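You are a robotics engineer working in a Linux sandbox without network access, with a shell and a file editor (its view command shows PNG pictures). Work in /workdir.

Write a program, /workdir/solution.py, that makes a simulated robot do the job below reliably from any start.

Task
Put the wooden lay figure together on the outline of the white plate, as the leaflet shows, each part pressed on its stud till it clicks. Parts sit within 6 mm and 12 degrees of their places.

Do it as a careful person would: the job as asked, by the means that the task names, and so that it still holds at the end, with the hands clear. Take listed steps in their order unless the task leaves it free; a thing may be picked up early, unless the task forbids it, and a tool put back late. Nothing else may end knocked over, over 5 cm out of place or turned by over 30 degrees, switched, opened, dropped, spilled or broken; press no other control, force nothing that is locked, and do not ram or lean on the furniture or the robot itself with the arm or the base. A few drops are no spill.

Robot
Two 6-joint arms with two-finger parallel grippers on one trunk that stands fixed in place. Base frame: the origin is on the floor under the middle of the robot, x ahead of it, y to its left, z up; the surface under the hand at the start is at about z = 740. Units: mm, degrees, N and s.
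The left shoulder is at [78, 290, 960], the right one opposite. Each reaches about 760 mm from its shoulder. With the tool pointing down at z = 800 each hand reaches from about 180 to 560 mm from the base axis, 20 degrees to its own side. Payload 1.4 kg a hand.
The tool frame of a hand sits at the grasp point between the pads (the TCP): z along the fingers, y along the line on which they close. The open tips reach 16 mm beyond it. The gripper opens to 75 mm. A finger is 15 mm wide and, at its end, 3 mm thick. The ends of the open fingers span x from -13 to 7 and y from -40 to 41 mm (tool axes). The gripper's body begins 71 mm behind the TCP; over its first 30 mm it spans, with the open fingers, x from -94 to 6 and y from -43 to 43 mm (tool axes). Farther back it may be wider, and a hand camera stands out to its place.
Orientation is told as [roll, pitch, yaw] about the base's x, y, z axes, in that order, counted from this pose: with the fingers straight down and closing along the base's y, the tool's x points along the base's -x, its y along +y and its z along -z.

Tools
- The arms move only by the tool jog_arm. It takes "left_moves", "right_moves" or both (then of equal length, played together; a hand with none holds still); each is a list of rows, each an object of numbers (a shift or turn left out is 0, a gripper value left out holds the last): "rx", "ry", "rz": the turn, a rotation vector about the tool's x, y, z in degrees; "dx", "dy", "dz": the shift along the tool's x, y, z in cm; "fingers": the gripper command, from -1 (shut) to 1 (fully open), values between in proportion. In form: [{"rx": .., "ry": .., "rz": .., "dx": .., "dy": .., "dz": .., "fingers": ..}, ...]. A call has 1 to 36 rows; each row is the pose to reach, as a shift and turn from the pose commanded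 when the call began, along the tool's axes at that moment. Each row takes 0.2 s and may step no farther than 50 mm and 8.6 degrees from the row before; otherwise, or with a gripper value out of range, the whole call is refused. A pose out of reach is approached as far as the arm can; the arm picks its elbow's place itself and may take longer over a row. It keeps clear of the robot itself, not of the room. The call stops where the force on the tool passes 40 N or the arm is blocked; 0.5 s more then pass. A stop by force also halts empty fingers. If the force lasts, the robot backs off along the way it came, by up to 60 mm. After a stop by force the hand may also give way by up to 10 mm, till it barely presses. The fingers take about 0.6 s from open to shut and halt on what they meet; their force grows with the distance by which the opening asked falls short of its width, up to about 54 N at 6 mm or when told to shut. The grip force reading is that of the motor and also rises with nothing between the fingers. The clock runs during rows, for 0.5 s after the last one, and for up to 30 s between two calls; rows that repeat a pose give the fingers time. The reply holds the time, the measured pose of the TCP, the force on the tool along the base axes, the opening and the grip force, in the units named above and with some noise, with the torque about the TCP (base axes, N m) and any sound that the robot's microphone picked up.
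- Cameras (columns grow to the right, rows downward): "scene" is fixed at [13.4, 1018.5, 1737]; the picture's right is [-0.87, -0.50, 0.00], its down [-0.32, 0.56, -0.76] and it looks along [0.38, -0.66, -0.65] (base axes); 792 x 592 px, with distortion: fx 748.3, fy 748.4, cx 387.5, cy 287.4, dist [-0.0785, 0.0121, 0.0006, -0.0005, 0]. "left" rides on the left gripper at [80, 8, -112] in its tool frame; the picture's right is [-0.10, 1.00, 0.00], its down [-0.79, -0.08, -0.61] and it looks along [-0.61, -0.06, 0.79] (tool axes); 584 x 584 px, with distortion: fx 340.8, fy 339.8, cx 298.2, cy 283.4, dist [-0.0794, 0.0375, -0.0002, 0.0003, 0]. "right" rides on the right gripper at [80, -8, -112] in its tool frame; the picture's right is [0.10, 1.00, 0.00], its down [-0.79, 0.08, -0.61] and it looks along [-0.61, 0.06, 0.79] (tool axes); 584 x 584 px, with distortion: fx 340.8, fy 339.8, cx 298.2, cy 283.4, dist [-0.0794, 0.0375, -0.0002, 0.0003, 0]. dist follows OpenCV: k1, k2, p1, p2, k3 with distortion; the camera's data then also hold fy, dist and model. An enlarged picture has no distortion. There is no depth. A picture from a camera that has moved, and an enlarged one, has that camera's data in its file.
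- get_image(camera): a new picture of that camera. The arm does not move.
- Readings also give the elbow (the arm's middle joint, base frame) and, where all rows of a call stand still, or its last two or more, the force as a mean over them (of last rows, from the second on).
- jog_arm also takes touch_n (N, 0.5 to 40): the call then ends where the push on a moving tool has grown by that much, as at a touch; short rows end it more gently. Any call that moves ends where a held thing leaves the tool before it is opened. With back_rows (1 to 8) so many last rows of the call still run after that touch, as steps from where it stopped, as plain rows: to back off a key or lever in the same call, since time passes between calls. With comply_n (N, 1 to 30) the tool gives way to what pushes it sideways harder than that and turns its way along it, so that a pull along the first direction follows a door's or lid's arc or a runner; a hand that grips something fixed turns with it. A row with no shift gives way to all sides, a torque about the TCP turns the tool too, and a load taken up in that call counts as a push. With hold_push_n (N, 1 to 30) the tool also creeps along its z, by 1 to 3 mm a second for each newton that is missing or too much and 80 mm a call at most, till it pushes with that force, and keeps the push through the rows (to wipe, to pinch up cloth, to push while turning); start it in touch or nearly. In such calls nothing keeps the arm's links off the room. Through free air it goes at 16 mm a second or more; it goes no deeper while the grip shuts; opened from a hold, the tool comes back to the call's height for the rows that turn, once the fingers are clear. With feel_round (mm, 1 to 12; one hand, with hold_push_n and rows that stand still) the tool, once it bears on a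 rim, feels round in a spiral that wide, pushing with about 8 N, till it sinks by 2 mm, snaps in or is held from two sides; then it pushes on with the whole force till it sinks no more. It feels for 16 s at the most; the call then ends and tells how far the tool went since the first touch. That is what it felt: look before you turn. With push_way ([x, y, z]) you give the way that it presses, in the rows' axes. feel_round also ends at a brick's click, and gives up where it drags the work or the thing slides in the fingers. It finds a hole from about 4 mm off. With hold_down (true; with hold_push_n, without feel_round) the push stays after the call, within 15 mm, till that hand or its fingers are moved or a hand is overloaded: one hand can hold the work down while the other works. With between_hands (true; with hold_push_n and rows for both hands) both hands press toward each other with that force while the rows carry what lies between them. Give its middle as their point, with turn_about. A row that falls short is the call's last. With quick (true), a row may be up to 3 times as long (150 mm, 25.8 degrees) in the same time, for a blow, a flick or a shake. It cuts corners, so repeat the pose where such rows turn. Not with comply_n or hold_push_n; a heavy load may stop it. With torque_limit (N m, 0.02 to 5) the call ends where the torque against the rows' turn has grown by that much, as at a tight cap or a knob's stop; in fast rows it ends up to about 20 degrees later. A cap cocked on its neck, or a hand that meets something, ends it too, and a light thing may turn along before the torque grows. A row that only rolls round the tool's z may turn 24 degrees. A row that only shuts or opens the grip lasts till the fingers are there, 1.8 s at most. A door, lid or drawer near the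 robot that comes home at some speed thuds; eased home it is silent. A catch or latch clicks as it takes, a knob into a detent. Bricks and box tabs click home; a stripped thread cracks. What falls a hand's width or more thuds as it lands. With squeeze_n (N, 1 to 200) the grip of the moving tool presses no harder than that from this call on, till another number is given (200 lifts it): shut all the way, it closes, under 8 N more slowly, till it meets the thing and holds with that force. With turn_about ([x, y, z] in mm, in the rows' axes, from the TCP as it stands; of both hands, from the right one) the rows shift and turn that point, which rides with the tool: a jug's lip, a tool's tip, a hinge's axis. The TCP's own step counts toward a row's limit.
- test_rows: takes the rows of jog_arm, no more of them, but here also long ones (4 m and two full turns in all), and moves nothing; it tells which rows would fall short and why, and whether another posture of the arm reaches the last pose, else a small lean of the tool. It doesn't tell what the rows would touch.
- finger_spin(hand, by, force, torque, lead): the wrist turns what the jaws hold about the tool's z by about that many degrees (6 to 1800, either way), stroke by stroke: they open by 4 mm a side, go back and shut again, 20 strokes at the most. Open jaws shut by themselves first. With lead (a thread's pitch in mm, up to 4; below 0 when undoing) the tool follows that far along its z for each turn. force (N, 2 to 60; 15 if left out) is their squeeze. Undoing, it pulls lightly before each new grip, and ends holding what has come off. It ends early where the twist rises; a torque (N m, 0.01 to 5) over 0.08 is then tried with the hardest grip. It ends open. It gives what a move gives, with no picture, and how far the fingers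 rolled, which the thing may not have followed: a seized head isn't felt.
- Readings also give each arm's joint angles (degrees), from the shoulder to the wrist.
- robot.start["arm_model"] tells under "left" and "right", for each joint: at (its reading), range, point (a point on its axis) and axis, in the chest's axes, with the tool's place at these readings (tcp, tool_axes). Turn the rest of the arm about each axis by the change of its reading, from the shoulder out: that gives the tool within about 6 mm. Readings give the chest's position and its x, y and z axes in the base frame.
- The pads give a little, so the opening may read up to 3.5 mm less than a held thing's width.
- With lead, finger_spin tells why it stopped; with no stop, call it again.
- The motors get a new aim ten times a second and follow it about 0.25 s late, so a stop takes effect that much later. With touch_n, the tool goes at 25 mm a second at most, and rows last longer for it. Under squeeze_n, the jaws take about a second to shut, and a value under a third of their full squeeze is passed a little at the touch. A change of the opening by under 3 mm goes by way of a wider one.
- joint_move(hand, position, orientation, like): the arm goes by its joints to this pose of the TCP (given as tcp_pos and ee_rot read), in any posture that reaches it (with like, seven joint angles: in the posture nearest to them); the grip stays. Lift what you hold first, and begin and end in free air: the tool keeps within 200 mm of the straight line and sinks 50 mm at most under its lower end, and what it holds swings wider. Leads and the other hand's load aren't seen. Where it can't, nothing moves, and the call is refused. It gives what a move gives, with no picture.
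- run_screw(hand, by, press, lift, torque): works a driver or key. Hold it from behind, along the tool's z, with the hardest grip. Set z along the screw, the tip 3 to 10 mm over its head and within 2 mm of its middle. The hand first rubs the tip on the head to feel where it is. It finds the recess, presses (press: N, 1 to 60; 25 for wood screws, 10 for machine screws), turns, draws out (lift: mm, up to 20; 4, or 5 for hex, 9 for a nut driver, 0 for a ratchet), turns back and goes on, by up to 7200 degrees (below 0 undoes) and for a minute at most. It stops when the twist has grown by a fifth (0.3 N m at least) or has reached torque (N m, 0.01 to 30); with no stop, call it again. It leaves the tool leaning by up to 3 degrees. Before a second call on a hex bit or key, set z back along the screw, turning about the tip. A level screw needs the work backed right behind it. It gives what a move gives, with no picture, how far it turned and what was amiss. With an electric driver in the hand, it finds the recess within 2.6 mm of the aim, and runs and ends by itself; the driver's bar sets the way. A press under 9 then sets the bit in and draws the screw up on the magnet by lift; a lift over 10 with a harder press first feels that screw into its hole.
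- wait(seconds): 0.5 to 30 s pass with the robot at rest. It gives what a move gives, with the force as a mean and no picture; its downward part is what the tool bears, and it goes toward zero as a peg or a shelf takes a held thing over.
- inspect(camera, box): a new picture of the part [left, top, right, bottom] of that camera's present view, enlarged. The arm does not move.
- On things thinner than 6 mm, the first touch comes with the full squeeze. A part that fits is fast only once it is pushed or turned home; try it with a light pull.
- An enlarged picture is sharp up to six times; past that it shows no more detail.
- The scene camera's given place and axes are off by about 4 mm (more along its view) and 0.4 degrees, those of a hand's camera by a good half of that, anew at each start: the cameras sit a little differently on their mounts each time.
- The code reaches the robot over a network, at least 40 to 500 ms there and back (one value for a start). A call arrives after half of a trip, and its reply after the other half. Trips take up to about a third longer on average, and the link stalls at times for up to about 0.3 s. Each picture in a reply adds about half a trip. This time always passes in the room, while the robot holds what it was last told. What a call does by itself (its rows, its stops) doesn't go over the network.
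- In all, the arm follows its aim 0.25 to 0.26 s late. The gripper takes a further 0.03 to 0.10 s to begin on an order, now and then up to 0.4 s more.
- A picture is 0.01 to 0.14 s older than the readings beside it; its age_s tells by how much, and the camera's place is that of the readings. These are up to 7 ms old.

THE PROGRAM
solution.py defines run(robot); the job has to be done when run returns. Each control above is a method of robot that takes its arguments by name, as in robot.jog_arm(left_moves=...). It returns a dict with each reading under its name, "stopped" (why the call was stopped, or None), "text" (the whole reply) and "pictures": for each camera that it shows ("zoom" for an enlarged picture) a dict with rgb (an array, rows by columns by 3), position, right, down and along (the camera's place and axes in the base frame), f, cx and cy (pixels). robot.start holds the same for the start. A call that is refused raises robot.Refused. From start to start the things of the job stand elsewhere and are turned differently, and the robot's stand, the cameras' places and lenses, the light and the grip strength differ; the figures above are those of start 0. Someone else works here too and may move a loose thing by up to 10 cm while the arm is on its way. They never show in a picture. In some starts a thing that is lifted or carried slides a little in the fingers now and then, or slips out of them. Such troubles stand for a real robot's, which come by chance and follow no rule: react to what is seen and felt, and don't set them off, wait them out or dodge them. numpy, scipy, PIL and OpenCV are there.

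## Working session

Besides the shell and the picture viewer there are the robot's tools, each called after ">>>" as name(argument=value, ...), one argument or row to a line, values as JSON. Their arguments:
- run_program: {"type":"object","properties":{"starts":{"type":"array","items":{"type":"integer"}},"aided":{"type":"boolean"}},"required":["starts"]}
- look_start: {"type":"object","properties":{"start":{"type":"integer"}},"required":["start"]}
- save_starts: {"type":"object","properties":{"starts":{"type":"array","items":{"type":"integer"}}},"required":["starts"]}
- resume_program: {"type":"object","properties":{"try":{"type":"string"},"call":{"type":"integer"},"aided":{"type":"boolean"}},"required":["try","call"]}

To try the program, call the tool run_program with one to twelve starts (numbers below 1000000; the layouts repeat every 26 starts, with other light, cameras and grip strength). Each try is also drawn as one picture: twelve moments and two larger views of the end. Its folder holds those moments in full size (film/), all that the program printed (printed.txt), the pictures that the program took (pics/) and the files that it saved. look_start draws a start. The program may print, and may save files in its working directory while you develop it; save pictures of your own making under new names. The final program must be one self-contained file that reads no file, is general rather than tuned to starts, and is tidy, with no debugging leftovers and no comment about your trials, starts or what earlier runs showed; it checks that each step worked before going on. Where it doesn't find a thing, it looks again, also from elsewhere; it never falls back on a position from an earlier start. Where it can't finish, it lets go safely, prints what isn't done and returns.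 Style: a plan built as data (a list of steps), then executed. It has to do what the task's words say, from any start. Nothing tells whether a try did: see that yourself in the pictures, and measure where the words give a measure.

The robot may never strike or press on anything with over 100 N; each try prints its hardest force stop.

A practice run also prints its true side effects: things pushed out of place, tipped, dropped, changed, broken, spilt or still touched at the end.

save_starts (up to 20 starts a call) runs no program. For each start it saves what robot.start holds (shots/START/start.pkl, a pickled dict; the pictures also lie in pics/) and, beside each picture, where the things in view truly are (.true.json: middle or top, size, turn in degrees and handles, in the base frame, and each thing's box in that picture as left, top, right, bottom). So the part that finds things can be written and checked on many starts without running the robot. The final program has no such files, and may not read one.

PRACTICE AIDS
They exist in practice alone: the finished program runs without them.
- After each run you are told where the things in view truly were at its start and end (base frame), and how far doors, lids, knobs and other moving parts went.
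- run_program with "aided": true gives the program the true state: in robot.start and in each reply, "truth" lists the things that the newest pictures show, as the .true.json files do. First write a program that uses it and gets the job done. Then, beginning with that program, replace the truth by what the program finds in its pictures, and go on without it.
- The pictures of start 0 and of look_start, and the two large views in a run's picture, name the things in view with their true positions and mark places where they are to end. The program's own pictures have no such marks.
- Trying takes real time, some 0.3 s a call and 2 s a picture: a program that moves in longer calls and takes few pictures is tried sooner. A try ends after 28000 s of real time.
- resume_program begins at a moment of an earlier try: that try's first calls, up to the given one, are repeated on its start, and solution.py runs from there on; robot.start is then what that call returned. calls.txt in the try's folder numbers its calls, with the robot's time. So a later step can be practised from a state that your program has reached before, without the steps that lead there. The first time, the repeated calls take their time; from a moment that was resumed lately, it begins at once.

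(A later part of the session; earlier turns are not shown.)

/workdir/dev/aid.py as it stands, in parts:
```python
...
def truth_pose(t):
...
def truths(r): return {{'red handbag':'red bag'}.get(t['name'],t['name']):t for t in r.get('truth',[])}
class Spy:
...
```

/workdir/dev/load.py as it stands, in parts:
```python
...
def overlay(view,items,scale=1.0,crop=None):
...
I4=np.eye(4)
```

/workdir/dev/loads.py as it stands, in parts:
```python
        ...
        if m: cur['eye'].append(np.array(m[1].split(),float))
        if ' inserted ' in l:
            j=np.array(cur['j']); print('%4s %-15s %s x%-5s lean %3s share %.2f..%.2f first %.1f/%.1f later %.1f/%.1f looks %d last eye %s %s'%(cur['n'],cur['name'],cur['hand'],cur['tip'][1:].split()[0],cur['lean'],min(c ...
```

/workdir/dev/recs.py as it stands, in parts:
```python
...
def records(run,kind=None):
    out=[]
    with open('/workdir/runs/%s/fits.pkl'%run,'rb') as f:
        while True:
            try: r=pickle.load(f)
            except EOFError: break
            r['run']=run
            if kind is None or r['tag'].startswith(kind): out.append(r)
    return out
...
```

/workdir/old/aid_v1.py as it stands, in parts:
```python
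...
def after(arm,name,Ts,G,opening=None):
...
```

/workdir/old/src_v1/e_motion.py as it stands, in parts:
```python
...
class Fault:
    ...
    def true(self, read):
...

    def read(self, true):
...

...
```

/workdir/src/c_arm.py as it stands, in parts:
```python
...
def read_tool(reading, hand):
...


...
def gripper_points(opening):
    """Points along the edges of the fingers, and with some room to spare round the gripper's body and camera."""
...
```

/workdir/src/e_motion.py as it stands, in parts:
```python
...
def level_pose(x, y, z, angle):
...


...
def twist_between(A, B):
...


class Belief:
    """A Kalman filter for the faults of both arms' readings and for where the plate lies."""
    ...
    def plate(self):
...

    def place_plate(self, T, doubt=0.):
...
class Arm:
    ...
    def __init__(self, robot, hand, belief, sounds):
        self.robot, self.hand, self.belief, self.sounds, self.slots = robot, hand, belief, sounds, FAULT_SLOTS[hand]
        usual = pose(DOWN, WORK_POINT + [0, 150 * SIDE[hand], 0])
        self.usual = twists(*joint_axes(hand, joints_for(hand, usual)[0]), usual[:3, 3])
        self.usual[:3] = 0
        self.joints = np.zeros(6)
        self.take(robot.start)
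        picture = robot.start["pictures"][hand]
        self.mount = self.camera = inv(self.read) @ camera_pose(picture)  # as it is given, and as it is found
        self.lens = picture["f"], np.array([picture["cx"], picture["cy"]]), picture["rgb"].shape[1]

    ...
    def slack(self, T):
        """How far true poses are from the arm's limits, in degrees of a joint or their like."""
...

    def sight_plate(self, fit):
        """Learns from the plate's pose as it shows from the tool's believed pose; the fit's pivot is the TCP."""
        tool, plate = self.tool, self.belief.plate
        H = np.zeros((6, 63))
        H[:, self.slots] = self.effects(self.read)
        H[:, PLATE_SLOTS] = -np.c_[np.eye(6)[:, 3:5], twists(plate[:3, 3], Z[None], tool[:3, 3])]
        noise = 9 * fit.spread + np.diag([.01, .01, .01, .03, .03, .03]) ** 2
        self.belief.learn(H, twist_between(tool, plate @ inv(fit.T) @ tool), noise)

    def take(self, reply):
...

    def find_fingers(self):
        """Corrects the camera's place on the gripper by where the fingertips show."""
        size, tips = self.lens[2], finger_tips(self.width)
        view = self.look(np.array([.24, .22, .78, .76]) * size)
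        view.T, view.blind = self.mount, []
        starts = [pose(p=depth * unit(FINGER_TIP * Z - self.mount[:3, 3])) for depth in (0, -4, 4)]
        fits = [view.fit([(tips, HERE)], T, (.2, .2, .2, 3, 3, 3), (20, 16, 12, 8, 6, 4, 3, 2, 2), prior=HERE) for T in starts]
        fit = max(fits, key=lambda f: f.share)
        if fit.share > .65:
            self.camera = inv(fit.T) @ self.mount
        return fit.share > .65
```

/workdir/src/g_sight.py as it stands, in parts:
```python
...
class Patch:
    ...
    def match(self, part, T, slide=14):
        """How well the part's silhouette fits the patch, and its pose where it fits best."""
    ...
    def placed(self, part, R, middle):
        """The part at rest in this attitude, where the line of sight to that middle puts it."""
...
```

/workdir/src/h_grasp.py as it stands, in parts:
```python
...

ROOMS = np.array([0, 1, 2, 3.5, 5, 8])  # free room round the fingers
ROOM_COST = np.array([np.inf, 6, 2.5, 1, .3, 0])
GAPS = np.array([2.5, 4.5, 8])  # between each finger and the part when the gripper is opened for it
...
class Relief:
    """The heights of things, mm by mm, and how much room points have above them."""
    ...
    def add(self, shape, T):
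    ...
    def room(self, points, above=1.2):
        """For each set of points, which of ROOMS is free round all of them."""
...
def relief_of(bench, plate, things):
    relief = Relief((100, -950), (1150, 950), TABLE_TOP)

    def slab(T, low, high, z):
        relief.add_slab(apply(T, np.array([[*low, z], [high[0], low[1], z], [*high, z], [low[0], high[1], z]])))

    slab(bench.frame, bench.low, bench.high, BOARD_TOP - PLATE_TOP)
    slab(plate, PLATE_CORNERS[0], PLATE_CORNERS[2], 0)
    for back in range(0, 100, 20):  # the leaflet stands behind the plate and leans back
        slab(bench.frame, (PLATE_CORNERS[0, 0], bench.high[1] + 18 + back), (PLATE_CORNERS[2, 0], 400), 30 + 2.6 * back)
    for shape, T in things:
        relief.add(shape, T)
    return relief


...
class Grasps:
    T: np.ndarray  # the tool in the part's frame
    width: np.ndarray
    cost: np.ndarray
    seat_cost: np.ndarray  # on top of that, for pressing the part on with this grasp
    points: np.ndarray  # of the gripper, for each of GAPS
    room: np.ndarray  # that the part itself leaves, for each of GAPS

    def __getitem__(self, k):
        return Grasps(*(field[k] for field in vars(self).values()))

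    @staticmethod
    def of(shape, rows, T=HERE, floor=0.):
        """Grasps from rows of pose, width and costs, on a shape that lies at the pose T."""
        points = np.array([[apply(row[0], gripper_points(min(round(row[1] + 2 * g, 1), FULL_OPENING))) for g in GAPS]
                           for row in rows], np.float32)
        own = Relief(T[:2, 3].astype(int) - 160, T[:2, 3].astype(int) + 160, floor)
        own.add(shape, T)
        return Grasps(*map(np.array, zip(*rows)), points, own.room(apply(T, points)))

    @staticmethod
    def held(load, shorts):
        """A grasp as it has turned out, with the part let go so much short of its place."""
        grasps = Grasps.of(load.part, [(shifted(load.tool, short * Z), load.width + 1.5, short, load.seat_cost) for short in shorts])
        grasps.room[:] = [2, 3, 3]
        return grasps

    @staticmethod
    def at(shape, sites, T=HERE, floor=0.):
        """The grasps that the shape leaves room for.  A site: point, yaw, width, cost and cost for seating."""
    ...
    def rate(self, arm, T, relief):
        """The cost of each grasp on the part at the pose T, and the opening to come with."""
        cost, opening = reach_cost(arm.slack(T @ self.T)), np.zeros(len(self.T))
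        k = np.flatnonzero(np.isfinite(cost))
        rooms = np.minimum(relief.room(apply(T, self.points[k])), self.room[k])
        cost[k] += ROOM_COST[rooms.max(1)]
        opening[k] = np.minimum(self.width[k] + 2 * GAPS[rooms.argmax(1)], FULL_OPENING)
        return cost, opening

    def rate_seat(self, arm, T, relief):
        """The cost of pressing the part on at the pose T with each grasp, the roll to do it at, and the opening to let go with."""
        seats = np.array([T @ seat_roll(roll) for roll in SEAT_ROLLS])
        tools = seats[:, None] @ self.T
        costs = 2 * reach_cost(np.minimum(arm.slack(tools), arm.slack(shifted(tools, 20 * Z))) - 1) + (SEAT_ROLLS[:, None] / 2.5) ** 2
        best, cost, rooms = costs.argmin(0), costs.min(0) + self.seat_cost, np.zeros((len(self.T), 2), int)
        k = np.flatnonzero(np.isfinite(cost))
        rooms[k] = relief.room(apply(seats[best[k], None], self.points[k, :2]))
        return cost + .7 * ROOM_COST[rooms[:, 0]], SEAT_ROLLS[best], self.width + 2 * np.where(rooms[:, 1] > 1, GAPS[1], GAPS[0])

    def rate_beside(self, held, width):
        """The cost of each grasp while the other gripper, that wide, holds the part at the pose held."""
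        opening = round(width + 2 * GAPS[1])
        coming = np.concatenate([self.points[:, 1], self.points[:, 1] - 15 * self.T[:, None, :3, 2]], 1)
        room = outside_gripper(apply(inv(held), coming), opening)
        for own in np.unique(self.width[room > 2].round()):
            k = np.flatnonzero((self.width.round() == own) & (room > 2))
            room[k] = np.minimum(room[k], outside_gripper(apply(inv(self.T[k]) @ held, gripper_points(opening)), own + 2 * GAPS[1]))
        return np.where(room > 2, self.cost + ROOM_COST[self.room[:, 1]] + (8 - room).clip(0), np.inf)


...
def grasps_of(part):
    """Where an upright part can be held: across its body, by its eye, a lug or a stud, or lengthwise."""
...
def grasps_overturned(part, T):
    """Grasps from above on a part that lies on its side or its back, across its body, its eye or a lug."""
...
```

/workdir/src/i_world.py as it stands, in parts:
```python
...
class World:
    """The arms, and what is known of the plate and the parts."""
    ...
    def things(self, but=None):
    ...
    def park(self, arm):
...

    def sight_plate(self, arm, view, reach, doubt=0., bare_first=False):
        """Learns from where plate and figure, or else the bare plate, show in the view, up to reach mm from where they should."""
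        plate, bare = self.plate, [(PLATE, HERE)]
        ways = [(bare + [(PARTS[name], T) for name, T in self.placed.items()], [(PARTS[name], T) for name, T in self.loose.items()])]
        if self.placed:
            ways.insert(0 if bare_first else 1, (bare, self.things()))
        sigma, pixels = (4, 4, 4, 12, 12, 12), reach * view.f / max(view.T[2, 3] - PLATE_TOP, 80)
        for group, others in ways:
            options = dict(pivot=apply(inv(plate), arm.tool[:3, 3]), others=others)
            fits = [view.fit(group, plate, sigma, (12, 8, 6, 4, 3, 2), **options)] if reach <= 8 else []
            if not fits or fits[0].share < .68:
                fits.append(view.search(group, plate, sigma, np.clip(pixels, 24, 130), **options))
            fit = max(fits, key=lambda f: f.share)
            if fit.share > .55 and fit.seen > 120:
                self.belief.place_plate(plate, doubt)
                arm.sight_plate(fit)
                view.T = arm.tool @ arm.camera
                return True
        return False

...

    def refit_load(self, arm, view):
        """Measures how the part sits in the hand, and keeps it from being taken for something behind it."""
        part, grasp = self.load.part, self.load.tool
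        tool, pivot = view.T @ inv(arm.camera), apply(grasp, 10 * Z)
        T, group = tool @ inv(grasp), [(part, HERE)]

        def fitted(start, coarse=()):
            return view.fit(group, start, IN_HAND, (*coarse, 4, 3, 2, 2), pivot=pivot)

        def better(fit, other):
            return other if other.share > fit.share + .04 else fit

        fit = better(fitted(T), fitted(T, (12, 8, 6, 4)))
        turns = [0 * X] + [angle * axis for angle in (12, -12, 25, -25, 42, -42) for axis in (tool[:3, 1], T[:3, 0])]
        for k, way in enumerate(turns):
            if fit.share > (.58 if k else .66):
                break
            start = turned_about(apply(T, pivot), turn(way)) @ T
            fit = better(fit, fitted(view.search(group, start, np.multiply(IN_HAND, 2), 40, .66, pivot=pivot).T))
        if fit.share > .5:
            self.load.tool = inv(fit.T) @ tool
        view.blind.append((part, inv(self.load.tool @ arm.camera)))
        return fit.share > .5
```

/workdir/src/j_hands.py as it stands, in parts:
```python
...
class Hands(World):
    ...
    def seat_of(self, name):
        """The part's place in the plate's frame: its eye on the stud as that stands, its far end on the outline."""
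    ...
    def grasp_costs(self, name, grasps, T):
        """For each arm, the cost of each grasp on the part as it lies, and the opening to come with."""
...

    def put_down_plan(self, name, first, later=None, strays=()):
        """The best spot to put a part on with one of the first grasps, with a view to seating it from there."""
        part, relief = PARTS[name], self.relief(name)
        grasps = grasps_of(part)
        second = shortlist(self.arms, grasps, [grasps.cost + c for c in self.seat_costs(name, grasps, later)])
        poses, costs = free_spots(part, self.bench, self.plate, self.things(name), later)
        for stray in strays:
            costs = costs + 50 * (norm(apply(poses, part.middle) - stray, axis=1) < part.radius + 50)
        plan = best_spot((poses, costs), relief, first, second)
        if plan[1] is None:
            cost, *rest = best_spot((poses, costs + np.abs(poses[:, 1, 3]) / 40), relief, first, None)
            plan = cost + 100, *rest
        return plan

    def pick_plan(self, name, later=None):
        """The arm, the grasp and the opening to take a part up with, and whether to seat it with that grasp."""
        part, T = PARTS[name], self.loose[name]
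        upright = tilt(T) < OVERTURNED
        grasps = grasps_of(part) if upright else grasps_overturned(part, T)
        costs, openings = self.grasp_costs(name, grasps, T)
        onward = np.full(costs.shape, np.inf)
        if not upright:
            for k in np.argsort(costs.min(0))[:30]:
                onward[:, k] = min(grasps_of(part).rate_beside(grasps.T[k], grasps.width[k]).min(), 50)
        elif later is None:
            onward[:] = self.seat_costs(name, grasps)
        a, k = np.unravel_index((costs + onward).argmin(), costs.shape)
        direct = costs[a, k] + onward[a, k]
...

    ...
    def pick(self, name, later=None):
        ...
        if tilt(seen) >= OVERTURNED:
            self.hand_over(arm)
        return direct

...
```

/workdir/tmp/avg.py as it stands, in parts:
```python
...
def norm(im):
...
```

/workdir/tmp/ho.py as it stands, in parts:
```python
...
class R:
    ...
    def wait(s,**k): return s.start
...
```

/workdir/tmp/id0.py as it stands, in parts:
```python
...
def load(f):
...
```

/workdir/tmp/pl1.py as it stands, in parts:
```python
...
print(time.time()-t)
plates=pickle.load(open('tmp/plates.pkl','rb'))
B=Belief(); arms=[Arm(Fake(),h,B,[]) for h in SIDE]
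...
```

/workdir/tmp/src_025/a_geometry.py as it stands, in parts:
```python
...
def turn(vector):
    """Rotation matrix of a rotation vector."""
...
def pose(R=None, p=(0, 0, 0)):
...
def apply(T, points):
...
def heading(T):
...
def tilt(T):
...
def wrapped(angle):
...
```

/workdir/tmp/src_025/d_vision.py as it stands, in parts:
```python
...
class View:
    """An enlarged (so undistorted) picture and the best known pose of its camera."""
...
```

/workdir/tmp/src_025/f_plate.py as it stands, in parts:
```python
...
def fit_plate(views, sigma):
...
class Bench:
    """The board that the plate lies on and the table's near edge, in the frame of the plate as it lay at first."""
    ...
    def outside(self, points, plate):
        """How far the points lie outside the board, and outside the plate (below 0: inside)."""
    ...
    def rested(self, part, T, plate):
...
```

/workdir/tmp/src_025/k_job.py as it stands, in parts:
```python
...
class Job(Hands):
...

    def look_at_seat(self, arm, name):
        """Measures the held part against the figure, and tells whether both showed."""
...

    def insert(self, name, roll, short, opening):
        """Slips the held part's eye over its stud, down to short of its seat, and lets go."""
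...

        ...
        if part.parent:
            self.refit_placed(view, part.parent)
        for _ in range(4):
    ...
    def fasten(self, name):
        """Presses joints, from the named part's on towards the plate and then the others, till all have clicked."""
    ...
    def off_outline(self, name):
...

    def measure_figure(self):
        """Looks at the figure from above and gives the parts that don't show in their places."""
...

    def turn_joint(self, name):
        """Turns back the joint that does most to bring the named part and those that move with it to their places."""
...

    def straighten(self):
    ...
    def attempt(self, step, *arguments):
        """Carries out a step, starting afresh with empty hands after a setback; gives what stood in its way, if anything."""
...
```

```bash
cd /workdir; python - <<'E'
def sub(path,old,new,count=1):
    s=open(path).read(); assert s.count(old)>=1,(path,old); assert count==0 or s.count(old)==count,(path,old,s.count(old)); open(path,'w').write(s.replace(old,new))
p='src/h_grasp.py'
sub(p,'''    points: np.ndarray  # of the gripper, for each of GAPS
    room: np.ndarray  # that the part itself leaves, for each of GAPS
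''','''    room: np.ndarray  # that the part itself leaves, for each of GAPS
''')
sub(p,'''    @staticmethod
    def of(shape, rows, T=HERE, floor=0.):
        """Grasps from rows of pose, width and costs, on a shape that lies at the pose T."""
        points = np.array([[apply(row[0], gripper_points(min(round(row[1] + 2 * g, 1), FULL_OPENING))) for g in GAPS]
                           for row in rows], np.float32)
        own = Relief(T[:2, 3].astype(int) - 160, T[:2, 3].astype(int) + 160, floor)
        own.add(shape, T)
        return Grasps(*map(np.array, zip(*rows)), points, own.room(apply(T, points)))
''','''    def points(self, T, gaps=GAPS):
        """Points of the gripper for each grasp and each of the gaps, with the part at the pose T."""
        shares = np.minimum((self.width[:, None] + 2 * gaps) / FULL_OPENING, 1)[..., None, None]
        return apply((T @ self.T)[:, None], gripper_points(0) + shares * (gripper_points(FULL_OPENING) - gripper_points(0)))

    @staticmethod
    def of(shape, rows, T=HERE, floor=0.):
        """Grasps from rows of pose, width and costs, on a shape that lies at the pose T."""
        own = Relief(T[:2, 3].astype(int) - 160, T[:2, 3].astype(int) + 160, floor)
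        own.add(shape, T)
        grasps = Grasps(*map(np.array, zip(*rows)), None)
        return replace(grasps, room=own.room(grasps.points(T)))
''')
sub(p,'relief.room(apply(T, self.points[k]))','relief.room(self[k].points(T))')
sub(p,'relief.room(apply(seats[best[k], None], self.points[k, :2]))','relief.room(self[k].points(seats[best[k]], GAPS[:2]))')
sub(p,'''        coming = np.concatenate([self.points[:, 1], self.points[:, 1] - 15 * self.T[:, None, :3, 2]], 1)
''','''        points = self.points(HERE)[:, 1]
        coming = np.concatenate([points, points - 15 * self.T[:, None, :3, 2]], 1)
''')
sub(p,'Relief((100, -950), (1150, 950), ','Relief(*ROOM_CORNERS, ',2)
sub(p,'ROOMS = np.array(','ROOM_CORNERS = (130, -800), (980, 800)  # of the part of the table that matters\nROOMS = np.array(')
E
python -c "
import sys; sys.path.insert(0,'dev')
from load import *
import resource
def m(t): print(t,resource.getrusage(0).ru_maxrss//1024,'MB',round(time.process_time(),1))
m('load')
print([len(grasps_of(p).T) for p in PARTS.values()])
m('grasps')
"
cat > dev/drive.py <<'E'
from aid import *
import aid, traceback, functools, sys, resource
CLOCK=[time.time()]; JOB=[None]; PIC=[0]
def log(*a): print('[%d %4.0f]'%(JOB[0].robot.n if JOB[0] else 0,time.time()-CLOCK[0]),*a,flush=True)
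def wrap(cls,name,after=None,before=None):
    f=getattr(cls,name)
    @functools.wraps(f)
    def g(s,*a,**k):
        if before: before(s,*a,**k)
        r=f(s,*a,**k)
        if after: after(s,r,*a,**k)
        return r
    setattr(cls,name,g)
def keep(view,items,name):
    PIC[0]+=1; os.makedirs('dbg',exist_ok=True); cv2.imwrite('dbg/%04d_%s.jpg'%(JOB[0].robot.n,name.replace(' ','_')),overlay(view,items),[1,88])
    nm=lambda sh:getattr(sh,'name','plate' if sh is PLATE else 'gripper')
    with open('fits.pkl','ab') as f: pickle.dump(dict(n=JOB[0].robot.n,tag=name,f=view.f,centre=view.centre,cam=view.T,width=JOB[0].busy and JOB[0].busy.width,blind=[(nm(a),b) for a,b in view.blind],
        group=[(nm(a),b) for a,b in items[0][0]],T=items[0][1],others=[(nm(a),b) for a,b in (items[0][2] if len(items[0])>2 else [])],png=cv2.imencode('.jpg',view.rgb[:,:,::-1],[1,97])[1]),f)
LAST={}
wrap(View,'fit',lambda s,r,*a,**k:LAST.setdefault('fits',[]).append(r))
def best():
    f=max(LAST.pop('fits',[Fit(I4,0,0,0)]),key=lambda f:f.share); return '%.2f/%.0f'%(f.share,f.seen)
def clear(*a,**k): LAST.pop('fits',None)
def b_sight(s,arm,view,*a,**k): clear(); LAST['rel']=inv(s.plate)@arm.tool
def a_sight(s,r,arm,view,*a,**k):
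    log('   sight',arm.hand[0],r,best(),twist_between(LAST['rel'],inv(s.plate)@arm.tool))
    if not r or k.get('bare_first'): keep(view,[([(PLATE,I4)]+[(PARTS[n],T) for n,T in s.placed.items()],s.plate)],'sight')
wrap(World,'sight_plate',a_sight,b_sight)
def a_refit(s,r,view,name,T,*a):
    log('   refit',name,best(),None if r is None else twist_between(T,r)); keep(view,[([(PARTS[name],I4)],T if r is None else r)],'refit_'+name)
wrap(World,'refit',a_refit,clear)
def b_load(s,*a,**k): clear(); LAST['G']=s.load.tool
def a_load(s,r,arm,view,*a):
    log('   load',r,best(),twist_between(I4,LAST['G']@inv(s.load.tool))); b=view.blind.pop(); keep(view,[([(s.load.part,I4)],view.T@b[1])],'load_'+s.load.part.name); view.blind.append(b)
wrap(World,'refit_load',a_load,b_load)
def b_pl(s,view,name): clear(); LAST['P']=s.placed[name]
def a_pl(s,r,view,name):
    d=twist_between(LAST['P'],s.placed[name])[2:5]; log('   placed',name,r,best(),d,'off',np.array(s.off_outline(name)))
    if not r or abs(d).max()>1.2: keep(view,[([(PARTS[name],I4)],s.plate@s.placed[name],s.things(name))],'placed_'+name)
wrap(Job,'refit_placed',a_pl,b_pl)
def a_study(s,r,spot,names):
    o=sorted(r,key=lambda k:-r[k].score); log('   study',spot.round(),[(k,round(float(r[k].share),2),round(float(r[k].score),2),int(tilt(r[k].T))) for k in o[:2]])
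wrap(World,'study',a_study)
def a_plan(s,r,name,later=None):
    arm,g,o,lim=r; T=s.loose[name]; tip=apply(g.T,[1.2,0,16])
    log(' plan',name,arm.hand,'at',T[:3,3].round(),'tilt %.0f'%tilt(T),'tip',tip,'lean %.0f'%np.degrees(np.arcsin(-g.T[2,0])),'w %.1f open %.1f cost %.1f'%(g.width,o,g.cost),'slack %.0f'%arm.slack(T@g.T),'direct' if lim else 'staged')
wrap(Job,'pick_plan',a_plan)
wrap(Job,'put_down_plan',lambda s,r,*a,**k:log('   spot cost %.1f'%r[0],None if r[1] is None else r[1][:3,3].round()))
wrap(Job,'seating',lambda s,r,name:log('   seating',np.array(r)))
wrap(Job,'insert',lambda s,r,name,*a:log(' inserted',name,name in s.placed,'open',s.open_joints(),'of',len(s.placed)),lambda s,name,*a:log(' insert',name,s.busy.hand,'slack %.0f'%s.busy.slack(s.plate@s.seat_of(name)@s.load.tool)))
RNG=np.random.default_rng()
def b_press(s,name,force): STYLE[0]=int(RNG.integers(2)) if LAST.get('style') is None else LAST['style']; LAST['press']=[]; LAST['s0']=len(s.sounds); LAST['new']=not s.clicked(name)
def a_press(s,r,name,force): log(' pressed',name,s.busy.hand,'style',STYLE[0],'new' if LAST['new'] else 'again','limit',force,'heard','+'.join(s.sounds[LAST['s0']:]) or '-','open',s.open_joints(),'steps',LAST.pop('press'))
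wrap(Job,'press',a_press,b_press)
def b_nudge(s,by,**k): LAST['z0']=s.read[2,3]; LAST['f0']=s.force[2]
wrap(Arm,'nudge',lambda s,r,by,**k:'press' in LAST and LAST['press'].append(('%.1f '%LAST['f0'] if not LAST['press'] else '')+'%.1f/%.1f/%.1f'%(-by[2],LAST['z0']-s.read[2,3],s.force[2])),b_nudge)
wrap(World,'search',None,lambda s,name,near:log(' SEARCH',name,near.round()))
wrap(Arm,'grip',lambda s,r,o,**k:log('   grip %.1f -> %.1f'%(o,s.width),s.force))
def a_seat(s,r,arm,n):
    mouth=EYE_BOTTOM*Z*bool(PARTS[n].parent); S=s.plate@s.seat_of(n); T=s.load.at(arm)
    log('     EYE',apply(T,mouth)-apply(S,mouth),'turn',twist_between(S,T)[:3]@S[:3,:3],'F',arm.force,r)
wrap(Job,'look_at_seat',a_seat)
wrap(Job,'hand_over',lambda s,r,g:log(' handed over'),lambda s,g:log(' HANDOVER',s.load.part.name))
wrap(Job,'unload',None,lambda s:log(' UNLOAD'))
wrap(Job,'turn_joint',lambda s,r,n,a:log(' turned',n,s.off_outline(n),'heading off %.1f'%wrapped(heading(s.placed[n])-heading(PARTS[n].seat))),lambda s,n,a:log(' TURN JOINT',n,'by %.1f'%a,s.off_outline(n),'heading off %.1f'%wrapped(heading(s.placed[n])-heading(PARTS[n].seat))))
wrap(Job,'measure_figure',lambda s,r:log(' figure: unseen',r,'off',np.array([s.off_outline(n)[0] for n in s.placed])))
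NOTES=[]
def note(s,e): log('SETBACK',e); NOTES.append('%d %s'%(s.robot.n,e))
Job.note=note
wrap(Arm,'find_fingers',lambda s,r:log('   fingers',r,best(),(s.mount@inv(s.camera))[:3,3]),clear)
class Late(Exception): pass
def late(*a,**k):
    if time.time()-CLOCK[0]>LAST['cap']: raise Late()
wrap(World,'travel',None,late)
def twist_test(s,joint,angle):
    if not LAST.get(joint): LAST[joint]=1; s.turn_joint(joint,angle); s.fasten(joint)
    s.straighten()
Job.twist_test=twist_test
def checkpoint(job,i):
    robot=job.robot; job.robot=None
    for a in job.arms: a.robot=None; a.reply=None
    os.makedirs('ck',exist_ok=True)
    st=dict(vars(job)); st['belief']=vars(job.belief); st['bench']=job.bench and vars(job.bench); st['busy']=job.busy and job.arms.index(job.busy)
    st['arms']=[{k:v for k,v in vars(a).items() if k not in('belief','sounds')} for a in job.arms]; st['load']=None
    pickle.dump((st,i,robot.n),open('ck/%02d_%04d.pkl'%(i,robot.n),'wb'))
    job.robot=robot
    for a in job.arms: a.robot=robot
def restore(robot,path):
    st,i,n=pickle.load(open(path,'rb')); job=Job.__new__(Job); vars(job).update(st); job.robot=robot; robot.n=n
    job.belief=Belief(); vars(job.belief).update(st['belief'])
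    job.bench=Bench.__new__(Bench); vars(job.bench).update(st['bench']); job.arms=[]
    r=robot.wait(seconds=.5)
    for d in st['arms']:
        a=Arm.__new__(Arm); vars(a).update(d); a.robot,a.belief,a.sounds=robot,job.belief,job.sounds; a.take(r); job.arms.append(a)
    job.busy=None if st['busy'] is None else job.arms[st['busy']]; job.load=st['load'] and (PARTS[st['load'][0]],st['load'][1])
    return job,i
def drive(robot,resume=None,stop=None,plan=None,style=None,cap=75):
    robot=Spy(robot); CLOCK[0]=time.time(); out=open('log.txt','w'); real=sys.stdout; sys.stdout=out; notes=NOTES; notes.clear(); LAST['cap']=60*cap; LAST['style']=style
    job,first=restore(robot,resume) if resume else (Job(robot),0); JOB[0]=job
    try:
        for i,(step,*args) in list(enumerate(plan or PLAN))[first:stop]:
            if i: checkpoint(job,i)
            log('STEP',i,step,args)
            if job.attempt(step,*args): notes.append('GAVE UP'); break
    except Late: notes.append('LATE')
    except Exception: traceback.print_exc(file=out); notes.append(traceback.format_exc()[-300:])
    out.flush(); sys.stdout=real
    off=np.array([job.off_outline(n) for n in job.placed] or [[0,0]]).max(0)
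    print('step %d placed %d open %d snaps %d pops %d off %.1f mm %.1f deg calls %d real %.0f cpu %.0f mem %d'%(i,len(job.placed),job.open_joints(),job.sounds.count('snap'),job.sounds.count('pop'),*off,robot.n,time.time()-CLOCK[0],time.process_time(),resource.getrusage(0).ru_maxrss//1024),*notes[:8],sep=' | ')
    return job
E
cat > dev/brief.py <<'E'
import sys,re
# compact story of a log
for path in sys.argv[1:]:
    out=[]; print('==',path)
    for l in open(path+'/log.txt'):
        l=l.rstrip().replace('wooden ','').replace('pale ','p.').replace('dark ','d.').replace('upper arm','uarm')
        m=re.match(r"\[(\d+) +(\d+)\] (.*)",l); n=m and m.group(1); t=m.group(3).strip() if m else l.strip()
        if t.startswith('STEP'): out.append('|%s %s'%(n,re.sub(r"STEP \d+ |assemble |[\[\]']","",t).strip()+':'))
        elif t.startswith('!!'):
            c=re.match(r"!! call (\d+)",t).group(1); w=re.findall(r'snap|pop|thud|left the tool|\d+ N|out of reach|blocked',t); out.append('S' if w==['snap'] else '<%s@%s>'%('+'.join(w),c))
        elif t.startswith('inserted'): out.append('i' if 'True' in t else 'INSFAIL@'+n)
        elif t.startswith('pressed'): out.append('p'+t[t.find('style')+6]+('' if ' new ' in t else '('+re.sub(r' (left|right) style.*','',t[8:])+')'))
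        elif t.startswith('plan'): out.append(('R' if ' right at' in t else 'L')+('*' if 'staged' in t else ''))
        elif re.match('SETBACK|SEARCH|HANDOVER|UNLOAD|TURN|Traceback',t): out.append('{%s %s}'%(n,t[:52]))
    print(' '.join(out))
E
cat > solution.py <<'E'
import sys; sys.path.insert(0,'/workdir/dev')
from drive import *
def run(robot):
    tests=[("twist_test","wooden waist",2.5),("twist_test","dark shin",-5)]
    drive(robot,plan=PLAN[:-2]+tests+PLAN[-2:],cap=80)
E
python -m pyflakes --version 2>/dev/null; cat src/*.py > tmp/all.py; python -m pyflakes tmp/all.py 2>&1 | head; python -c "
import sys; sys.path.insert(0,'dev')
from drive import *; print('ok')"; grep -n "joints()\|unheard\|ends(" src/*.py; ls runs/025_start8/ck
```

```text
load 100 MB 0.5
[87, 209, 218, 403, 126, 274, 273, 326, 323, 224, 224, 368, 368, 391, 392, 342, 410, 180]
grasps 143 MB 1.9
python3.13: No module named pyflakes
ok
src/k_job.py:158:            if self.open_joints() <= 0:
src/k_job.py:208:        eye, start, stiff = apply(self.plate, self.placed[joint][:3, 3]), arm.tool, self.open_joints() <= 0
src/k_job.py:219:            if not stiff or self.open_joints() > 0:
src/k_job.py:236:            if (self.off_outline(name) < NEAR_ENOUGH).all() and self.open_joints() <= 0:
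src/k_job.py:317:        if self.sounds.count("pop") > pops or self.open_joints() > 0 or (self.off_outline(name) > NEAR_ENOUGH).any():
01_0064.pkl
02_0151.pkl
03_0164.pkl
04_0210.pkl
05_0257.pkl
06_0346.pkl
07_0378.pkl
08_0408.pkl
09_0443.pkl
10_0487.pkl
11_0523.pkl
12_0546.pkl
13_0580.pkl
14_0631.pkl
15_0659.pkl
16_0870.pkl
17_0917.pkl
18_0945.pkl
19_1036.pkl
20_1328.pkl
21_1379.pkl
22_2130.pkl
23_2140.pkl
```

```bash
cd /workdir; ls -d runs/*/ck | wc -l; ls runs/*/ck/01_* ; ls shots 2>/dev/null | tr '\n' ' '; python - <<'E'
import pickle,glob,json
f=sorted(glob.glob('/workdir/shots/1/pics/*.true.json'))
print(f); d=json.load(open(f[-1])); print(type(d), d[:2] if isinstance(d,list) else list(d.items())[:2])
E
```

```text
6
runs/018_start11/ck/01_0064.pkl
runs/018_start8/ck/01_0064.pkl
runs/025_start1/ck/01_0123.pkl
runs/025_start11/ck/01_0068.pkl
runs/025_start6/ck/01_0061.pkl
runs/025_start8/ck/01_0064.pkl
0 1 10 11 12 2 3 4 5 6 7 8 9 ['/workdir/shots/1/pics/000_left.true.json', '/workdir/shots/1/pics/000_right.true.json', '/workdir/shots/1/pics/000_scene.true.json']
<class 'dict'> [('time_s', 0.0), ('things', [{'name': 'wooden pelvis', 'centre': [456.0, -409.0, 759.0], 'size': [71.0, 54.0, 20.0], 'yaw': -94.0, 'tilt': 0, 'foot_top_z': [749.0, 769.0], 'box': [467, 384, 500, 422]}, {'name': 'wooden waist', 'centre': [404.0, -529.0, 758.0], 'size': [52.0, 26.0, 19.0], 'yaw': 134.0, 'tilt': 0, 'foot_top_z': [749.0, 768.0], 'box': [476, 457, 505, 477]}, {'name': 'wooden chest', 'centre': [591.0, 270.0, 760.0], 'size': [80.0, 93.0, 22.0], 'yaw': 122.0, 'tilt': 0, 'foot_top_z': [749.0, 771.0], 'box': [362, 145, 394, 171]}, {'name': 'wooden neck', 'centre': [289.0, 281.0, 757.0], 'size': [46.0, 18.0, 17.0], 'yaw': -6.0, 'tilt': 24, 'foot_top_z': [740.0, 774.0]}, {'name': 'wooden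 head', 'centre': [366.0, 279.0, 760.0], 'size': [55.0, 30.0, 22.0], 'yaw': 175.0, 'tilt': 0, 'foot_top_z': [749.0, 771.0], 'box': [278, 175, 302, 189]}, {'name': 'pale thigh', 'centre': [468.0, 391.0, 750.0], 'size': [97.0, 29.0, 20.0], 'yaw': -7.0, 'tilt': 0, 'foot_top_z': [740.0, 760.0], 'box': [291, 138, 331, 150]}, {'name': 'pale shin', 'centre': [258.0, -96.0, 748.0], 'size': [98.0, 21.0, 18.0], 'yaw': -93.0, 'tilt': 154, 'foot_top_z': [735.0, 762.0], 'box': [299, 301, 326, 338]}, {'name': 'pale foot', 'centre': [276.0, 119.0, 749.0], 'size': [46.0, 27.0, 16.0], 'yaw': -94.0, 'tilt': 91, 'foot_top_z': [727.0, 770.0]}, {'name': 'pale upper arm', 'centre': [473.0, 271.0, 758.0], 'size': [66.0, 52.0, 18.0], 'yaw': 148.0, 'tilt': 0, 'foot_top_z': [749.0, 767.0], 'box': [320, 161, 346, 178]}, {'name': 'pale forearm', 'centre': [392.0, 185.0, 757.0], 'size': [70.0, 20.0, 17.0], 'yaw': 23.0, 'tilt': 0, 'foot_top_z': [749.0, 766.0]}, {'name': 'pale hand', 'centre': [352.0, 45.0, 757.0], 'size': [58.0, 16.0, 16.0], 'yaw': 180.0, 'tilt': 0, 'foot_top_z': [749.0, 765.0], 'box': [313, 244, 338, 261]}, {'name': 'dark thigh', 'centre': [352.0, -266.0, 759.0], 'size': [94.0, 42.0, 20.0], 'yaw': 162.0, 'tilt': 0, 'foot_top_z': [749.0, 769.0], 'box': [369, 350, 416, 378]}, {'name': 'dark shin', 'centre': [564.0, -453.0, 758.0], 'size': [97.0, 26.0, 18.0], 'yaw': 178.0, 'tilt': 0, 'foot_top_z': [749.0, 767.0], 'box': [517, 383, 566, 406]}, {'name': 'dark foot', 'centre': [360.0, -145.0, 757.0], 'size': [47.0, 25.0, 16.0], 'yaw': 164.0, 'tilt': 0, 'foot_top_z': [749.0, 765.0], 'box': [357, 307, 380, 325]}, {'name': 'dark upper arm', 'centre': [318.0, -523.0, 758.0], 'size': [64.0, 55.0, 18.0], 'yaw': 134.0, 'tilt': 0, 'foot_top_z': [749.0, 767.0], 'box': [424, 473, 468, 498]}, {'name':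 'dark forearm', 'centre': [362.0, -418.0, 757.0], 'size': [67.0, 34.0, 17.0], 'yaw': 122.0, 'tilt': 0, 'foot_top_z': [749.0, 766.0], 'box': [423, 411, 453, 440]}])]
```

```bash
cd /workdir; cat > dev/mock.py <<'E'
import sys,json,io,contextlib; sys.path.insert(0,'/workdir/dev')
from aid import *
import traceback
ST=pickle.load(open('/workdir/runs/025_start8/ck/01_0064.pkl','rb'))[0]
START=pickle.load(open('/workdir/shots/8/start.pkl','rb'))
class Mock:
    class Refused(Exception): pass
    def __init__(s): s.start=START; s.T={h:read_tool(START,h) for h in SIDE}; s.w={h:75. for h in SIDE}; s.n=0; s.say=''; s.job=None; s.hits=[]; s.expect=0
    def jog_arm(s,**k):
        s.n+=1
        for h in SIDE:
            rows=k.get(h+'_moves')
            if not rows: continue
            assert 1<=len(rows)<=36
            T0=last=s.T[h]; arm=s.job.arms[h=='right']
            for r in rows:
                T=T0@pose(turn([r['rx'],r['ry'],r['rz']]),np.array([r['dx'],r['dy'],r['dz']])*10); d,a=gap(last,T); last=T
                if d>50 or a>8.6: raise s.Refused('row too long %.0f %.0f'%(d,a))
                if 'fingers' in r: s.w[h]=max((r['fingers']+1)*37.5,s.expect)
                if arm.slack(T)<-2: s.hits.append((s.n,'limit',h,round(float(arm.slack(T))),CTX()))
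            s.T[h]=T
        r=dict(stopped=None,text='heard: '+s.say); s.say=''
        for h in SIDE: r|={h+'_tcp_pos':s.T[h][:3,3],h+'_ee_rot':Rotation.from_matrix(s.T[h][:3,:3]@DOWN).as_euler('xyz',True),h+'_width':s.w[h],h+'_wrist_force':[0,0,0]}
        return r
def CTX(): return '/'.join(f.name for f in traceback.extract_stack() if f.filename.endswith(('job.py','hands.py','world.py')))[-50:]
class V:
    def search(s,g,T,*a,**k): return Fit(T,.9,100,0)
def look(s,box=None): s.robot.n+=1; return V()
Arm.look=look
World.sight_plate=lambda *a,**k:True
World.refit=lambda s,v,n,T,r:T
World.refit_load=lambda *a:True
World.spots_in=lambda *a:[]
Job.refit_placed=lambda *a:True
def search(s,n,near):
    T=s.loose[n]; EV.append('search '+n); s.loose[n]=s.bench.rested(PARTS[n],T,s.plate)
World.search=search
EV=[]; RNG=[None]
def wrap(cls,name,before):
    f=getattr(cls,name)
    def g(s,*a,**k): before(s,*a,**k); return f(s,*a,**k)
    setattr(cls,name,g)
def b_grip(s,o,**k): s.robot.expect=sys._getframe(2).f_locals['grasp'].width-2 if o==0 else 0
wrap(Arm,'grip',b_grip)
def b_press(s,n,f):
    s.robot.expect=0
    if not s.clicked(n) or n in s.popped:
        s.popped.discard(n); s.sounds.append('snap')
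        if PARTS[n].kind in('chest','upper arm','waist') and 'wooden chest' in s.placed and RNG[0].random()<.3:
            o=[k for k in('wooden waist','wooden chest') if k!=n and k not in s.popped][:1]; s.popped|=set(o); s.sounds+=['pop']*len(o)
wrap(Job,'press',b_press)
def b_turn(s,j,a):
    EV.append('turn %s %.1f'%(j,a))
    if j not in s.popped and s.clicked(j): s.popped.add(j); s.sounds.append('pop')
wrap(Job,'turn_joint',b_turn)
wrap(Job,'hand_over',lambda s,g:EV.append('handover '+s.load.part.name))
wrap(Job,'unload',lambda s:EV.append('unload'))
wrap(Job,'put_down',lambda s,*a:EV.append('down'))
Job.note=lambda s,e:EV.append('SETBACK %s'%e)
def layout(start,rng,shuffle):
    th={}
    for f in glob.glob('/workdir/shots/%d/pics/*.true.json'%start): th|=truths({'truth':json.load(open(f))['things']})
    t=th['white plate'] if 'white plate' in th else next(v for k,v in th.items() if 'plate' in k)
    plate=level_pose(t['centre'][0],t['centre'][1]+9,PLATE_TOP,-90+rng.normal(0,1.5))
    b=Bench.__new__(Bench); vars(b).update(ST['bench']); b.edge+=0; b.frame=plate
    edge=apply(ST['bench']['frame'],[0,ST['bench']['edge'],0])[0]; b.edge=edge-plate[0,3]
    bt=next((v for k,v in th.items() if 'board' in k),None)
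    slots=np.array([th[n]['centre'][:2] for n in PARTS if n in th]); b.low=np.array([b.low[0],min(slots[:,0].min()+30,330)-plate[0,3]])
    loose={}; names=[n for n in PARTS if n in th]; order=rng.permutation(len(names)) if shuffle else range(len(names))
    for n,k in sorted(zip(names,order),key=lambda x:-PARTS[x[0]].radius):
        p=PARTS[n]
        for i in range(200):
            roll=rng.choice([90,-90,180,150]) if p.radius<55 and p.kind not in('chest','pelvis') and rng.random()<(.04 if shuffle else 0) or not shuffle and th[n]['tilt']>45 else 0
            R=turn(Z*(rng.uniform(0,360) if shuffle else heading(truth_pose(th[n])[1])))@turn(roll*X); T=pose(R,np.r_[slots[k]+rng.normal(0,i/6,2),760]-R@p.middle); T=b.rested(p,T,plate); c=apply(T,p.corners[::4])
            if b.outside(c,plate)[1].min()>3 and all(norm(c[:,None,:2]-apply(U,PARTS[m].corners[::4])[:,:2],axis=2).min()>12 for m,U in loose.items()): break
        loose[n]=T
    return plate,b,loose
def one(start,seed):
    rng=RNG[0]=np.random.default_rng(seed*100+start); EV.clear(); robot=Mock(); job=robot.job=Job(robot); job.belief.state[:]=0; job.popped=set(); t0=time.process_time()
    plate,job.bench,job.loose=layout(start,rng,seed>0); job.belief.place_plate(plate)
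    if len(job.loose)<18: return print(start,'only',len(job.loose))
    for a in job.arms: job.park(a)
    for step,*args in PLAN[1:]:
        STYLE[0]=int(rng.integers(2))
        if step=='straighten':
            j=rng.choice(list(PARTS)); job.move_limb(j,job.placed[j]@pose(turn(Z*min(14,np.degrees(7/PARTS[j].middle[0])))))
        try: r=job.attempt(step,*args)
        except Exception: r=traceback.format_exc()[-700:]
        if r: EV.append('GAVE UP %s %s %s'%(step,args,r)); break
    print(start,seed,'calls',robot.n,'cpu %.0f'%(time.process_time()-t0),'downs',EV.count('down'),[e for e in EV if e!='down'],sorted(robot.hits,key=lambda h:h[3])[:3],flush=True)
if __name__=='__main__':
    for a in sys.argv[1:]: one(*map(int,a.split(':')))
E
timeout 550 python dev/mock.py 8:0 1:0 3:0 & timeout 550 python dev/mock.py 6:0 9:0 0:0; wait
```

```text
Traceback (most recent call last):
Traceback (most recent call last):
  File "/workdir/dev/mock.py", line 92, in <module>
    for a in sys.argv[1:]: one(*map(int,a.split(':')))
                           ~~~^^^^^^^^^^^^^^^^^^^^^^^^
  File "/workdir/dev/mock.py", line 80, in one
    plate,job.bench,job.loose=layout(start,rng,seed>0); job.belief.place_plate(plate)
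                              ~~~~~~^^^^^^^^^^^^^^^^^^
  File "/workdir/dev/mock.py", line 63, in layout
    t=th['white plate'] if 'white plate' in th else next(v for k,v in th.items() if 'plate' in k)
                                                    ~~~~^^^^^^^^^^^^^^^^^^^^^^^^^^^^^^^^^^^^^^^^^
StopIteration
  File "/workdir/dev/mock.py", line 92, in <module>
    for a in sys.argv[1:]: one(*map(int,a.split(':')))
                           ~~~^^^^^^^^^^^^^^^^^^^^^^^^
  File "/workdir/dev/mock.py", line 80, in one
    plate,job.bench,job.loose=layout(start,rng,seed>0); job.belief.place_plate(plate)
                              ~~~~~~^^^^^^^^^^^^^^^^^^
  File "/workdir/dev/mock.py", line 63, in layout
    t=th['white plate'] if 'white plate' in th else next(v for k,v in th.items() if 'plate' in k)
                                                    ~~~~^^^^^^^^^^^^^^^^^^^^^^^^^^^^^^^^^^^^^^^^^
StopIteration
```

```bash
cd /workdir; python - <<'E'
import json,glob,pickle,sys
sys.path.insert(0,'dev')
from aid import *
d=json.load(open('shots/1/pics/000_scene.true.json')); print(d.keys()); print([t for t in d['things'] if t['name'] not in PARTS][:6])
for r in ('025_start8','025_start11','025_start6','025_start1'):
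    st=pickle.load(open(glob.glob('runs/%s/ck/01*'%r)[0],'rb'))[0]; b=st['bench']; print(r,b['frame'][:3,3],heading(b['frame']),b['low'],b['high'],b['edge'])
E
```

```text
dict_keys(['time_s', 'things'])
[]
025_start8 [526.9  -3.9 758. ] -89.7739341192737 [-442. -236.] [458. 104.] -278.0
025_start11 [574.9  -7.8 758. ] -89.54715085241821 [-444. -240.] [458. 104.] -276.0
025_start6 [ 624.  -102.6  758. ] -90.0147619152141 [-442. -238.] [460. 102.] -280.0
025_start1 [529.1 -92.8 758. ] -89.84091669223174 [-442. -236.] [458. 104.] -280.0
```

```bash
cd /workdir; python - <<'E'
import sys; sys.path.insert(0,'dev')
from aid import *
out={}
for s in range(13):
    st=pickle.load(open('shots/%d/start.pkl'%s,'rb')); p=dict(st['pictures']['scene'])
    K=np.array([[p['f'],0,p['cx']],[0,p.get('fy',p['f']),p['cy']],[0,0,1]]); p['rgb']=cv2.undistort(p['rgb'],K,np.array(p['dist']))
    f=fit_plate([View(p)],(.01,.01,3,8,8,.01)); out[s]=f.T; print(s,f.T[:3,3],round(float(heading(f.T)),1),round(f.share,2))
pickle.dump(out,open('tmp/plates.pkl','wb'))
s=open('dev/mock.py').read()
a=s.index("    t=th['white plate']"); b=s.index("    loose={}; names")
s=s[:a]+"""    P=pickle.load(open('/workdir/tmp/plates.pkl','rb'))[start]; plate=level_pose(*P[:2,3],PLATE_TOP,-90+rng.normal(0,.3))
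    b=Bench.__new__(Bench); vars(b).update(ST['bench']); b.frame=plate
    slots=np.array([th[n]['centre'][:2] for n in PARTS if n in th])
"""+s[b:]
open('dev/mock.py','w').write(s)
E
timeout 550 python dev/mock.py 8:0 1:0 3:0 & timeout 550 python dev/mock.py 6:0 9:0 0:0; wait
```

```text
0 [578.3  95.3 758. ] -90.1 0.82
1 [529.5 -92.9 758. ] -89.9 0.39
2 [520.9  -6.2 758. ] -90.1 0.62
3 [679.4  44.9 758. ] -90.0 0.55
4 [563.9 -99.1 758. ] -90.0 0.77
5 [630.3  94.5 758. ] -89.9 0.82
6 [ 624.8 -101.8  758. ] -90.1 0.61
7 [534.2 -11.5 758. ] -89.6 0.51
8 [527.4  -3.3 758. ] -89.9 0.33
9 [577.5  44.2 758. ] -89.8 0.77
10 [578.9 -42.5 758. ] -90.2 0.5
11 [575.3  -7.9 758. ] -89.5 0.6
12 [532.1  -0.7 758. ] -90.1 0.4
6 only 16
9 only 16
0 only 16
8 only 16
1 only 16
3 only 16
```

```bash
cd /workdir; python - <<'E'
s=open('dev/mock.py').read()
s=s.replace("""    slots=np.array(""","""    for n in PARTS:
        if n not in th: th[n]=dict(name=n,centre=[*apply(plate,[rng.uniform(-430,450),rng.uniform(-290,-130),0])[:2],758],tilt=0,yaw=rng.uniform(0,360))
    slots=np.array(""")
s=s.replace("rng.normal(0,i/6,2)","rng.normal(0,i/3,2)").replace("if b.outside(c,plate)[1].min()>3","if c[:,0].min()>225 and b.outside(c,plate)[1].min()>3")
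open('dev/mock.py','w').write(s)
E
timeout 550 python dev/mock.py 8:0 1:0 3:0 & timeout 550 python dev/mock.py 6:0 9:0 0:0; wait
```

```text
6 0 calls 812 cpu 32 downs 12 ['handover pale foot', 'turn dark shin -9.8'] []
8 0 calls 826 cpu 35 downs 12 ['turn pale foot -14.0'] []
9 0 calls 480 cpu 26 downs 11 ['SETBACK there is no way to grasp the pale foot', 'SETBACK there is no way to grasp the pale foot', 'SETBACK there is no way to grasp the pale foot', 'SETBACK there is no way to grasp the pale foot', "GAVE UP assemble ['pale foot'] there is no way to grasp the pale foot"] []
1 0 calls 772 cpu 29 downs 7 ['handover pale shin', 'handover pale foot', 'turn dark forearm -14.0'] []
0 0 calls 81 cpu 8 downs 5 ['SETBACK there is no way to grasp the wooden pelvis', 'SETBACK there is no way to grasp the wooden pelvis', 'SETBACK there is no way to grasp the wooden pelvis', 'SETBACK there is no way to grasp the wooden pelvis', "GAVE UP assemble ['wooden pelvis'] there is no way to grasp the wooden pelvis"] []
3 0 calls 157 cpu 10 downs 8 ['SETBACK there is no way to grasp the wooden waist', 'SETBACK there is no way to grasp the wooden waist', 'SETBACK there is no way to grasp the wooden waist', 'SETBACK there is no way to grasp the wooden waist', "GAVE UP assemble ['wooden waist'] there is no way to grasp the wooden waist"] []
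```

```bash
cd /workdir; cat > tmp/g1.py <<'E'
import sys; sys.path.insert(0,'/workdir/dev')
from mock import *
for start in range(13):
    rng=np.random.default_rng(start); robot=Mock(); job=robot.job=Job(robot); job.belief.state[:]=0
    th={}
    for f in glob.glob('/workdir/shots/%d/pics/*.true.json'%start): th|=truths({'truth':json.load(open(f))['things']})
    plate,job.bench,job.loose=layout(start,rng,False); job.belief.place_plate(plate)
    for n in PARTS:
        if n not in th: job.loose.pop(n)
    out=[]
    for n,T in job.loose.items():
        p=PARTS[n]; g=grasps_of(p) if tilt(T)<OVERTURNED else grasps_overturned(p,T)
        sl=max(a.slack(T@g.T).max() for a in job.arms)
        try: c=job.grasp_costs(n,g,T)[0].min()
        except Setback: c=np.inf
        if c>5: out.append('%s %s tilt %.0f slack %.1f cost %.1f'%(n,apply(T,p.middle)[:2].round(),tilt(T),sl,c))
    print(start,plate[:2,3].round(),'missing',[n for n in PARTS if n not in th],out)
E
python tmp/g1.py
```

```text
0 [578.  95.] missing ['dark hand', 'red bag'] ['wooden chest [641. 499.] tilt 0 slack 65.3 cost 5.1', 'wooden pelvis [ 662. -299.] tilt 0 slack -20.9 cost inf']
1 [530. -93.] missing ['dark hand', 'red bag'] []
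2 [521.  -6.] missing ['dark hand', 'red bag'] ['pale forearm [273.  55.] tilt 0 slack 31.8 cost 6.4']
3 [679.  45.] missing ['dark hand', 'red bag'] ['wooden chest [766. 380.] tilt 0 slack 13.6 cost 7.0', 'wooden pelvis [ 595. -421.] tilt 0 slack 27.0 cost 5.7', 'wooden waist [ 712. -249.] tilt 0 slack 17.5 cost inf']
4 [564. -99.] missing ['dark hand', 'red bag'] []
5 [630.  95.] missing ['dark hand', 'red bag'] ['wooden pelvis [ 652. -205.] tilt 0 slack -23.3 cost inf']
6 [ 625. -102.] missing ['dark hand', 'red bag'] []
7 [534. -11.] missing ['dark hand', 'red bag'] []
8 [527.  -3.] missing ['dark hand', 'red bag'] []
9 [578.  44.] missing ['dark hand', 'red bag'] ['wooden pelvis [ 620. -386.] tilt 0 slack 7.4 cost 7.7', 'dark foot [329. -26.] tilt 0 slack 56.4 cost 9.1', 'pale foot [736. 400.] tilt 150 slack -27.6 cost inf']
10 [579. -43.] missing ['dark hand', 'red bag'] ['wooden waist [ 692. -369.] tilt 0 slack 17.9 cost 5.1']
11 [575.  -8.] missing ['dark hand', 'red bag'] []
12 [532.  -1.] missing ['dark hand', 'red bag'] []
```

```bash
cd /workdir; cat > tmp/g2.py <<'E'
import sys; sys.path.insert(0,'/workdir/dev')
from mock import *
robot=Mock(); job=robot.job=Job(robot); job.belief.state[:]=0; arm=job.arms[1]
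rel=Relief(*ROOM_CORNERS,BOARD_TOP)
for n,p in PARTS.items():
    g=grasps_of(p); row=[]
    for r in (560,620,680,720):
        c=[]
        for yaw in range(0,360,10):
            R=turn(yaw*Z); T=pose(R,np.array([60+r,-300,BOARD_TOP])-R@(p.middle*[1,1,0])); c.append((g.rate(arm,T,rel)[0]+g.cost).min())
        c=np.array(c); row.append('%2d inf, max %4.1f'%(np.isinf(c).sum(),c[np.isfinite(c)].max(initial=0)))
    print('%-15s'%n,' | '.join(row))
E
python tmp/g2.py
```

```text
wooden pelvis    4 inf, max 13.8 | 12 inf, max 11.3 | 20 inf, max 12.1 | 30 inf, max 18.9
wooden waist     0 inf, max  4.3 |  0 inf, max  5.2 | 20 inf, max 13.0 | 36 inf, max  0.0
wooden chest     0 inf, max  5.9 |  0 inf, max  8.6 |  0 inf, max 14.8 | 13 inf, max 22.0
wooden neck      0 inf, max  4.3 |  0 inf, max  5.2 | 16 inf, max 14.3 | 36 inf, max  0.0
wooden head      0 inf, max  4.3 |  0 inf, max  5.1 | 20 inf, max 12.5 | 36 inf, max  0.0
dark thigh       0 inf, max  9.5 |  2 inf, max 14.7 | 14 inf, max 15.5 | 22 inf, max 18.6
pale thigh       0 inf, max  9.5 |  2 inf, max 14.7 | 14 inf, max 15.5 | 22 inf, max 18.6
dark shin        0 inf, max  6.3 |  2 inf, max  9.7 | 10 inf, max 17.8 | 18 inf, max 21.2
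pale shin        0 inf, max  6.3 |  2 inf, max  9.7 | 12 inf, max 17.8 | 20 inf, max 21.1
dark foot        0 inf, max  4.3 |  0 inf, max  5.1 | 16 inf, max 14.7 | 36 inf, max  0.0
pale foot        0 inf, max  4.3 |  0 inf, max  5.1 | 16 inf, max 14.7 | 36 inf, max  0.0
dark upper arm   0 inf, max  6.3 |  2 inf, max  9.1 | 16 inf, max 12.1 | 26 inf, max 15.1
pale upper arm   0 inf, max  6.3 |  2 inf, max  9.1 | 16 inf, max 12.1 | 26 inf, max 15.2
dark forearm     0 inf, max  6.3 |  2 inf, max  9.0 | 10 inf, max 20.5 | 32 inf, max 15.6
pale forearm     0 inf, max  6.3 |  2 inf, max  9.0 | 10 inf, max 20.5 | 32 inf, max 15.6
dark hand        0 inf, max  4.3 |  0 inf, max  5.1 | 16 inf, max 13.4 | 36 inf, max  0.0
pale hand        0 inf, max  4.3 |  0 inf, max  5.2 | 10 inf, max 22.0 | 36 inf, max  0.0
red bag          0 inf, max  4.3 |  0 inf, max  5.6 | 20 inf, max  9.5 | 36 inf, max  0.0
```

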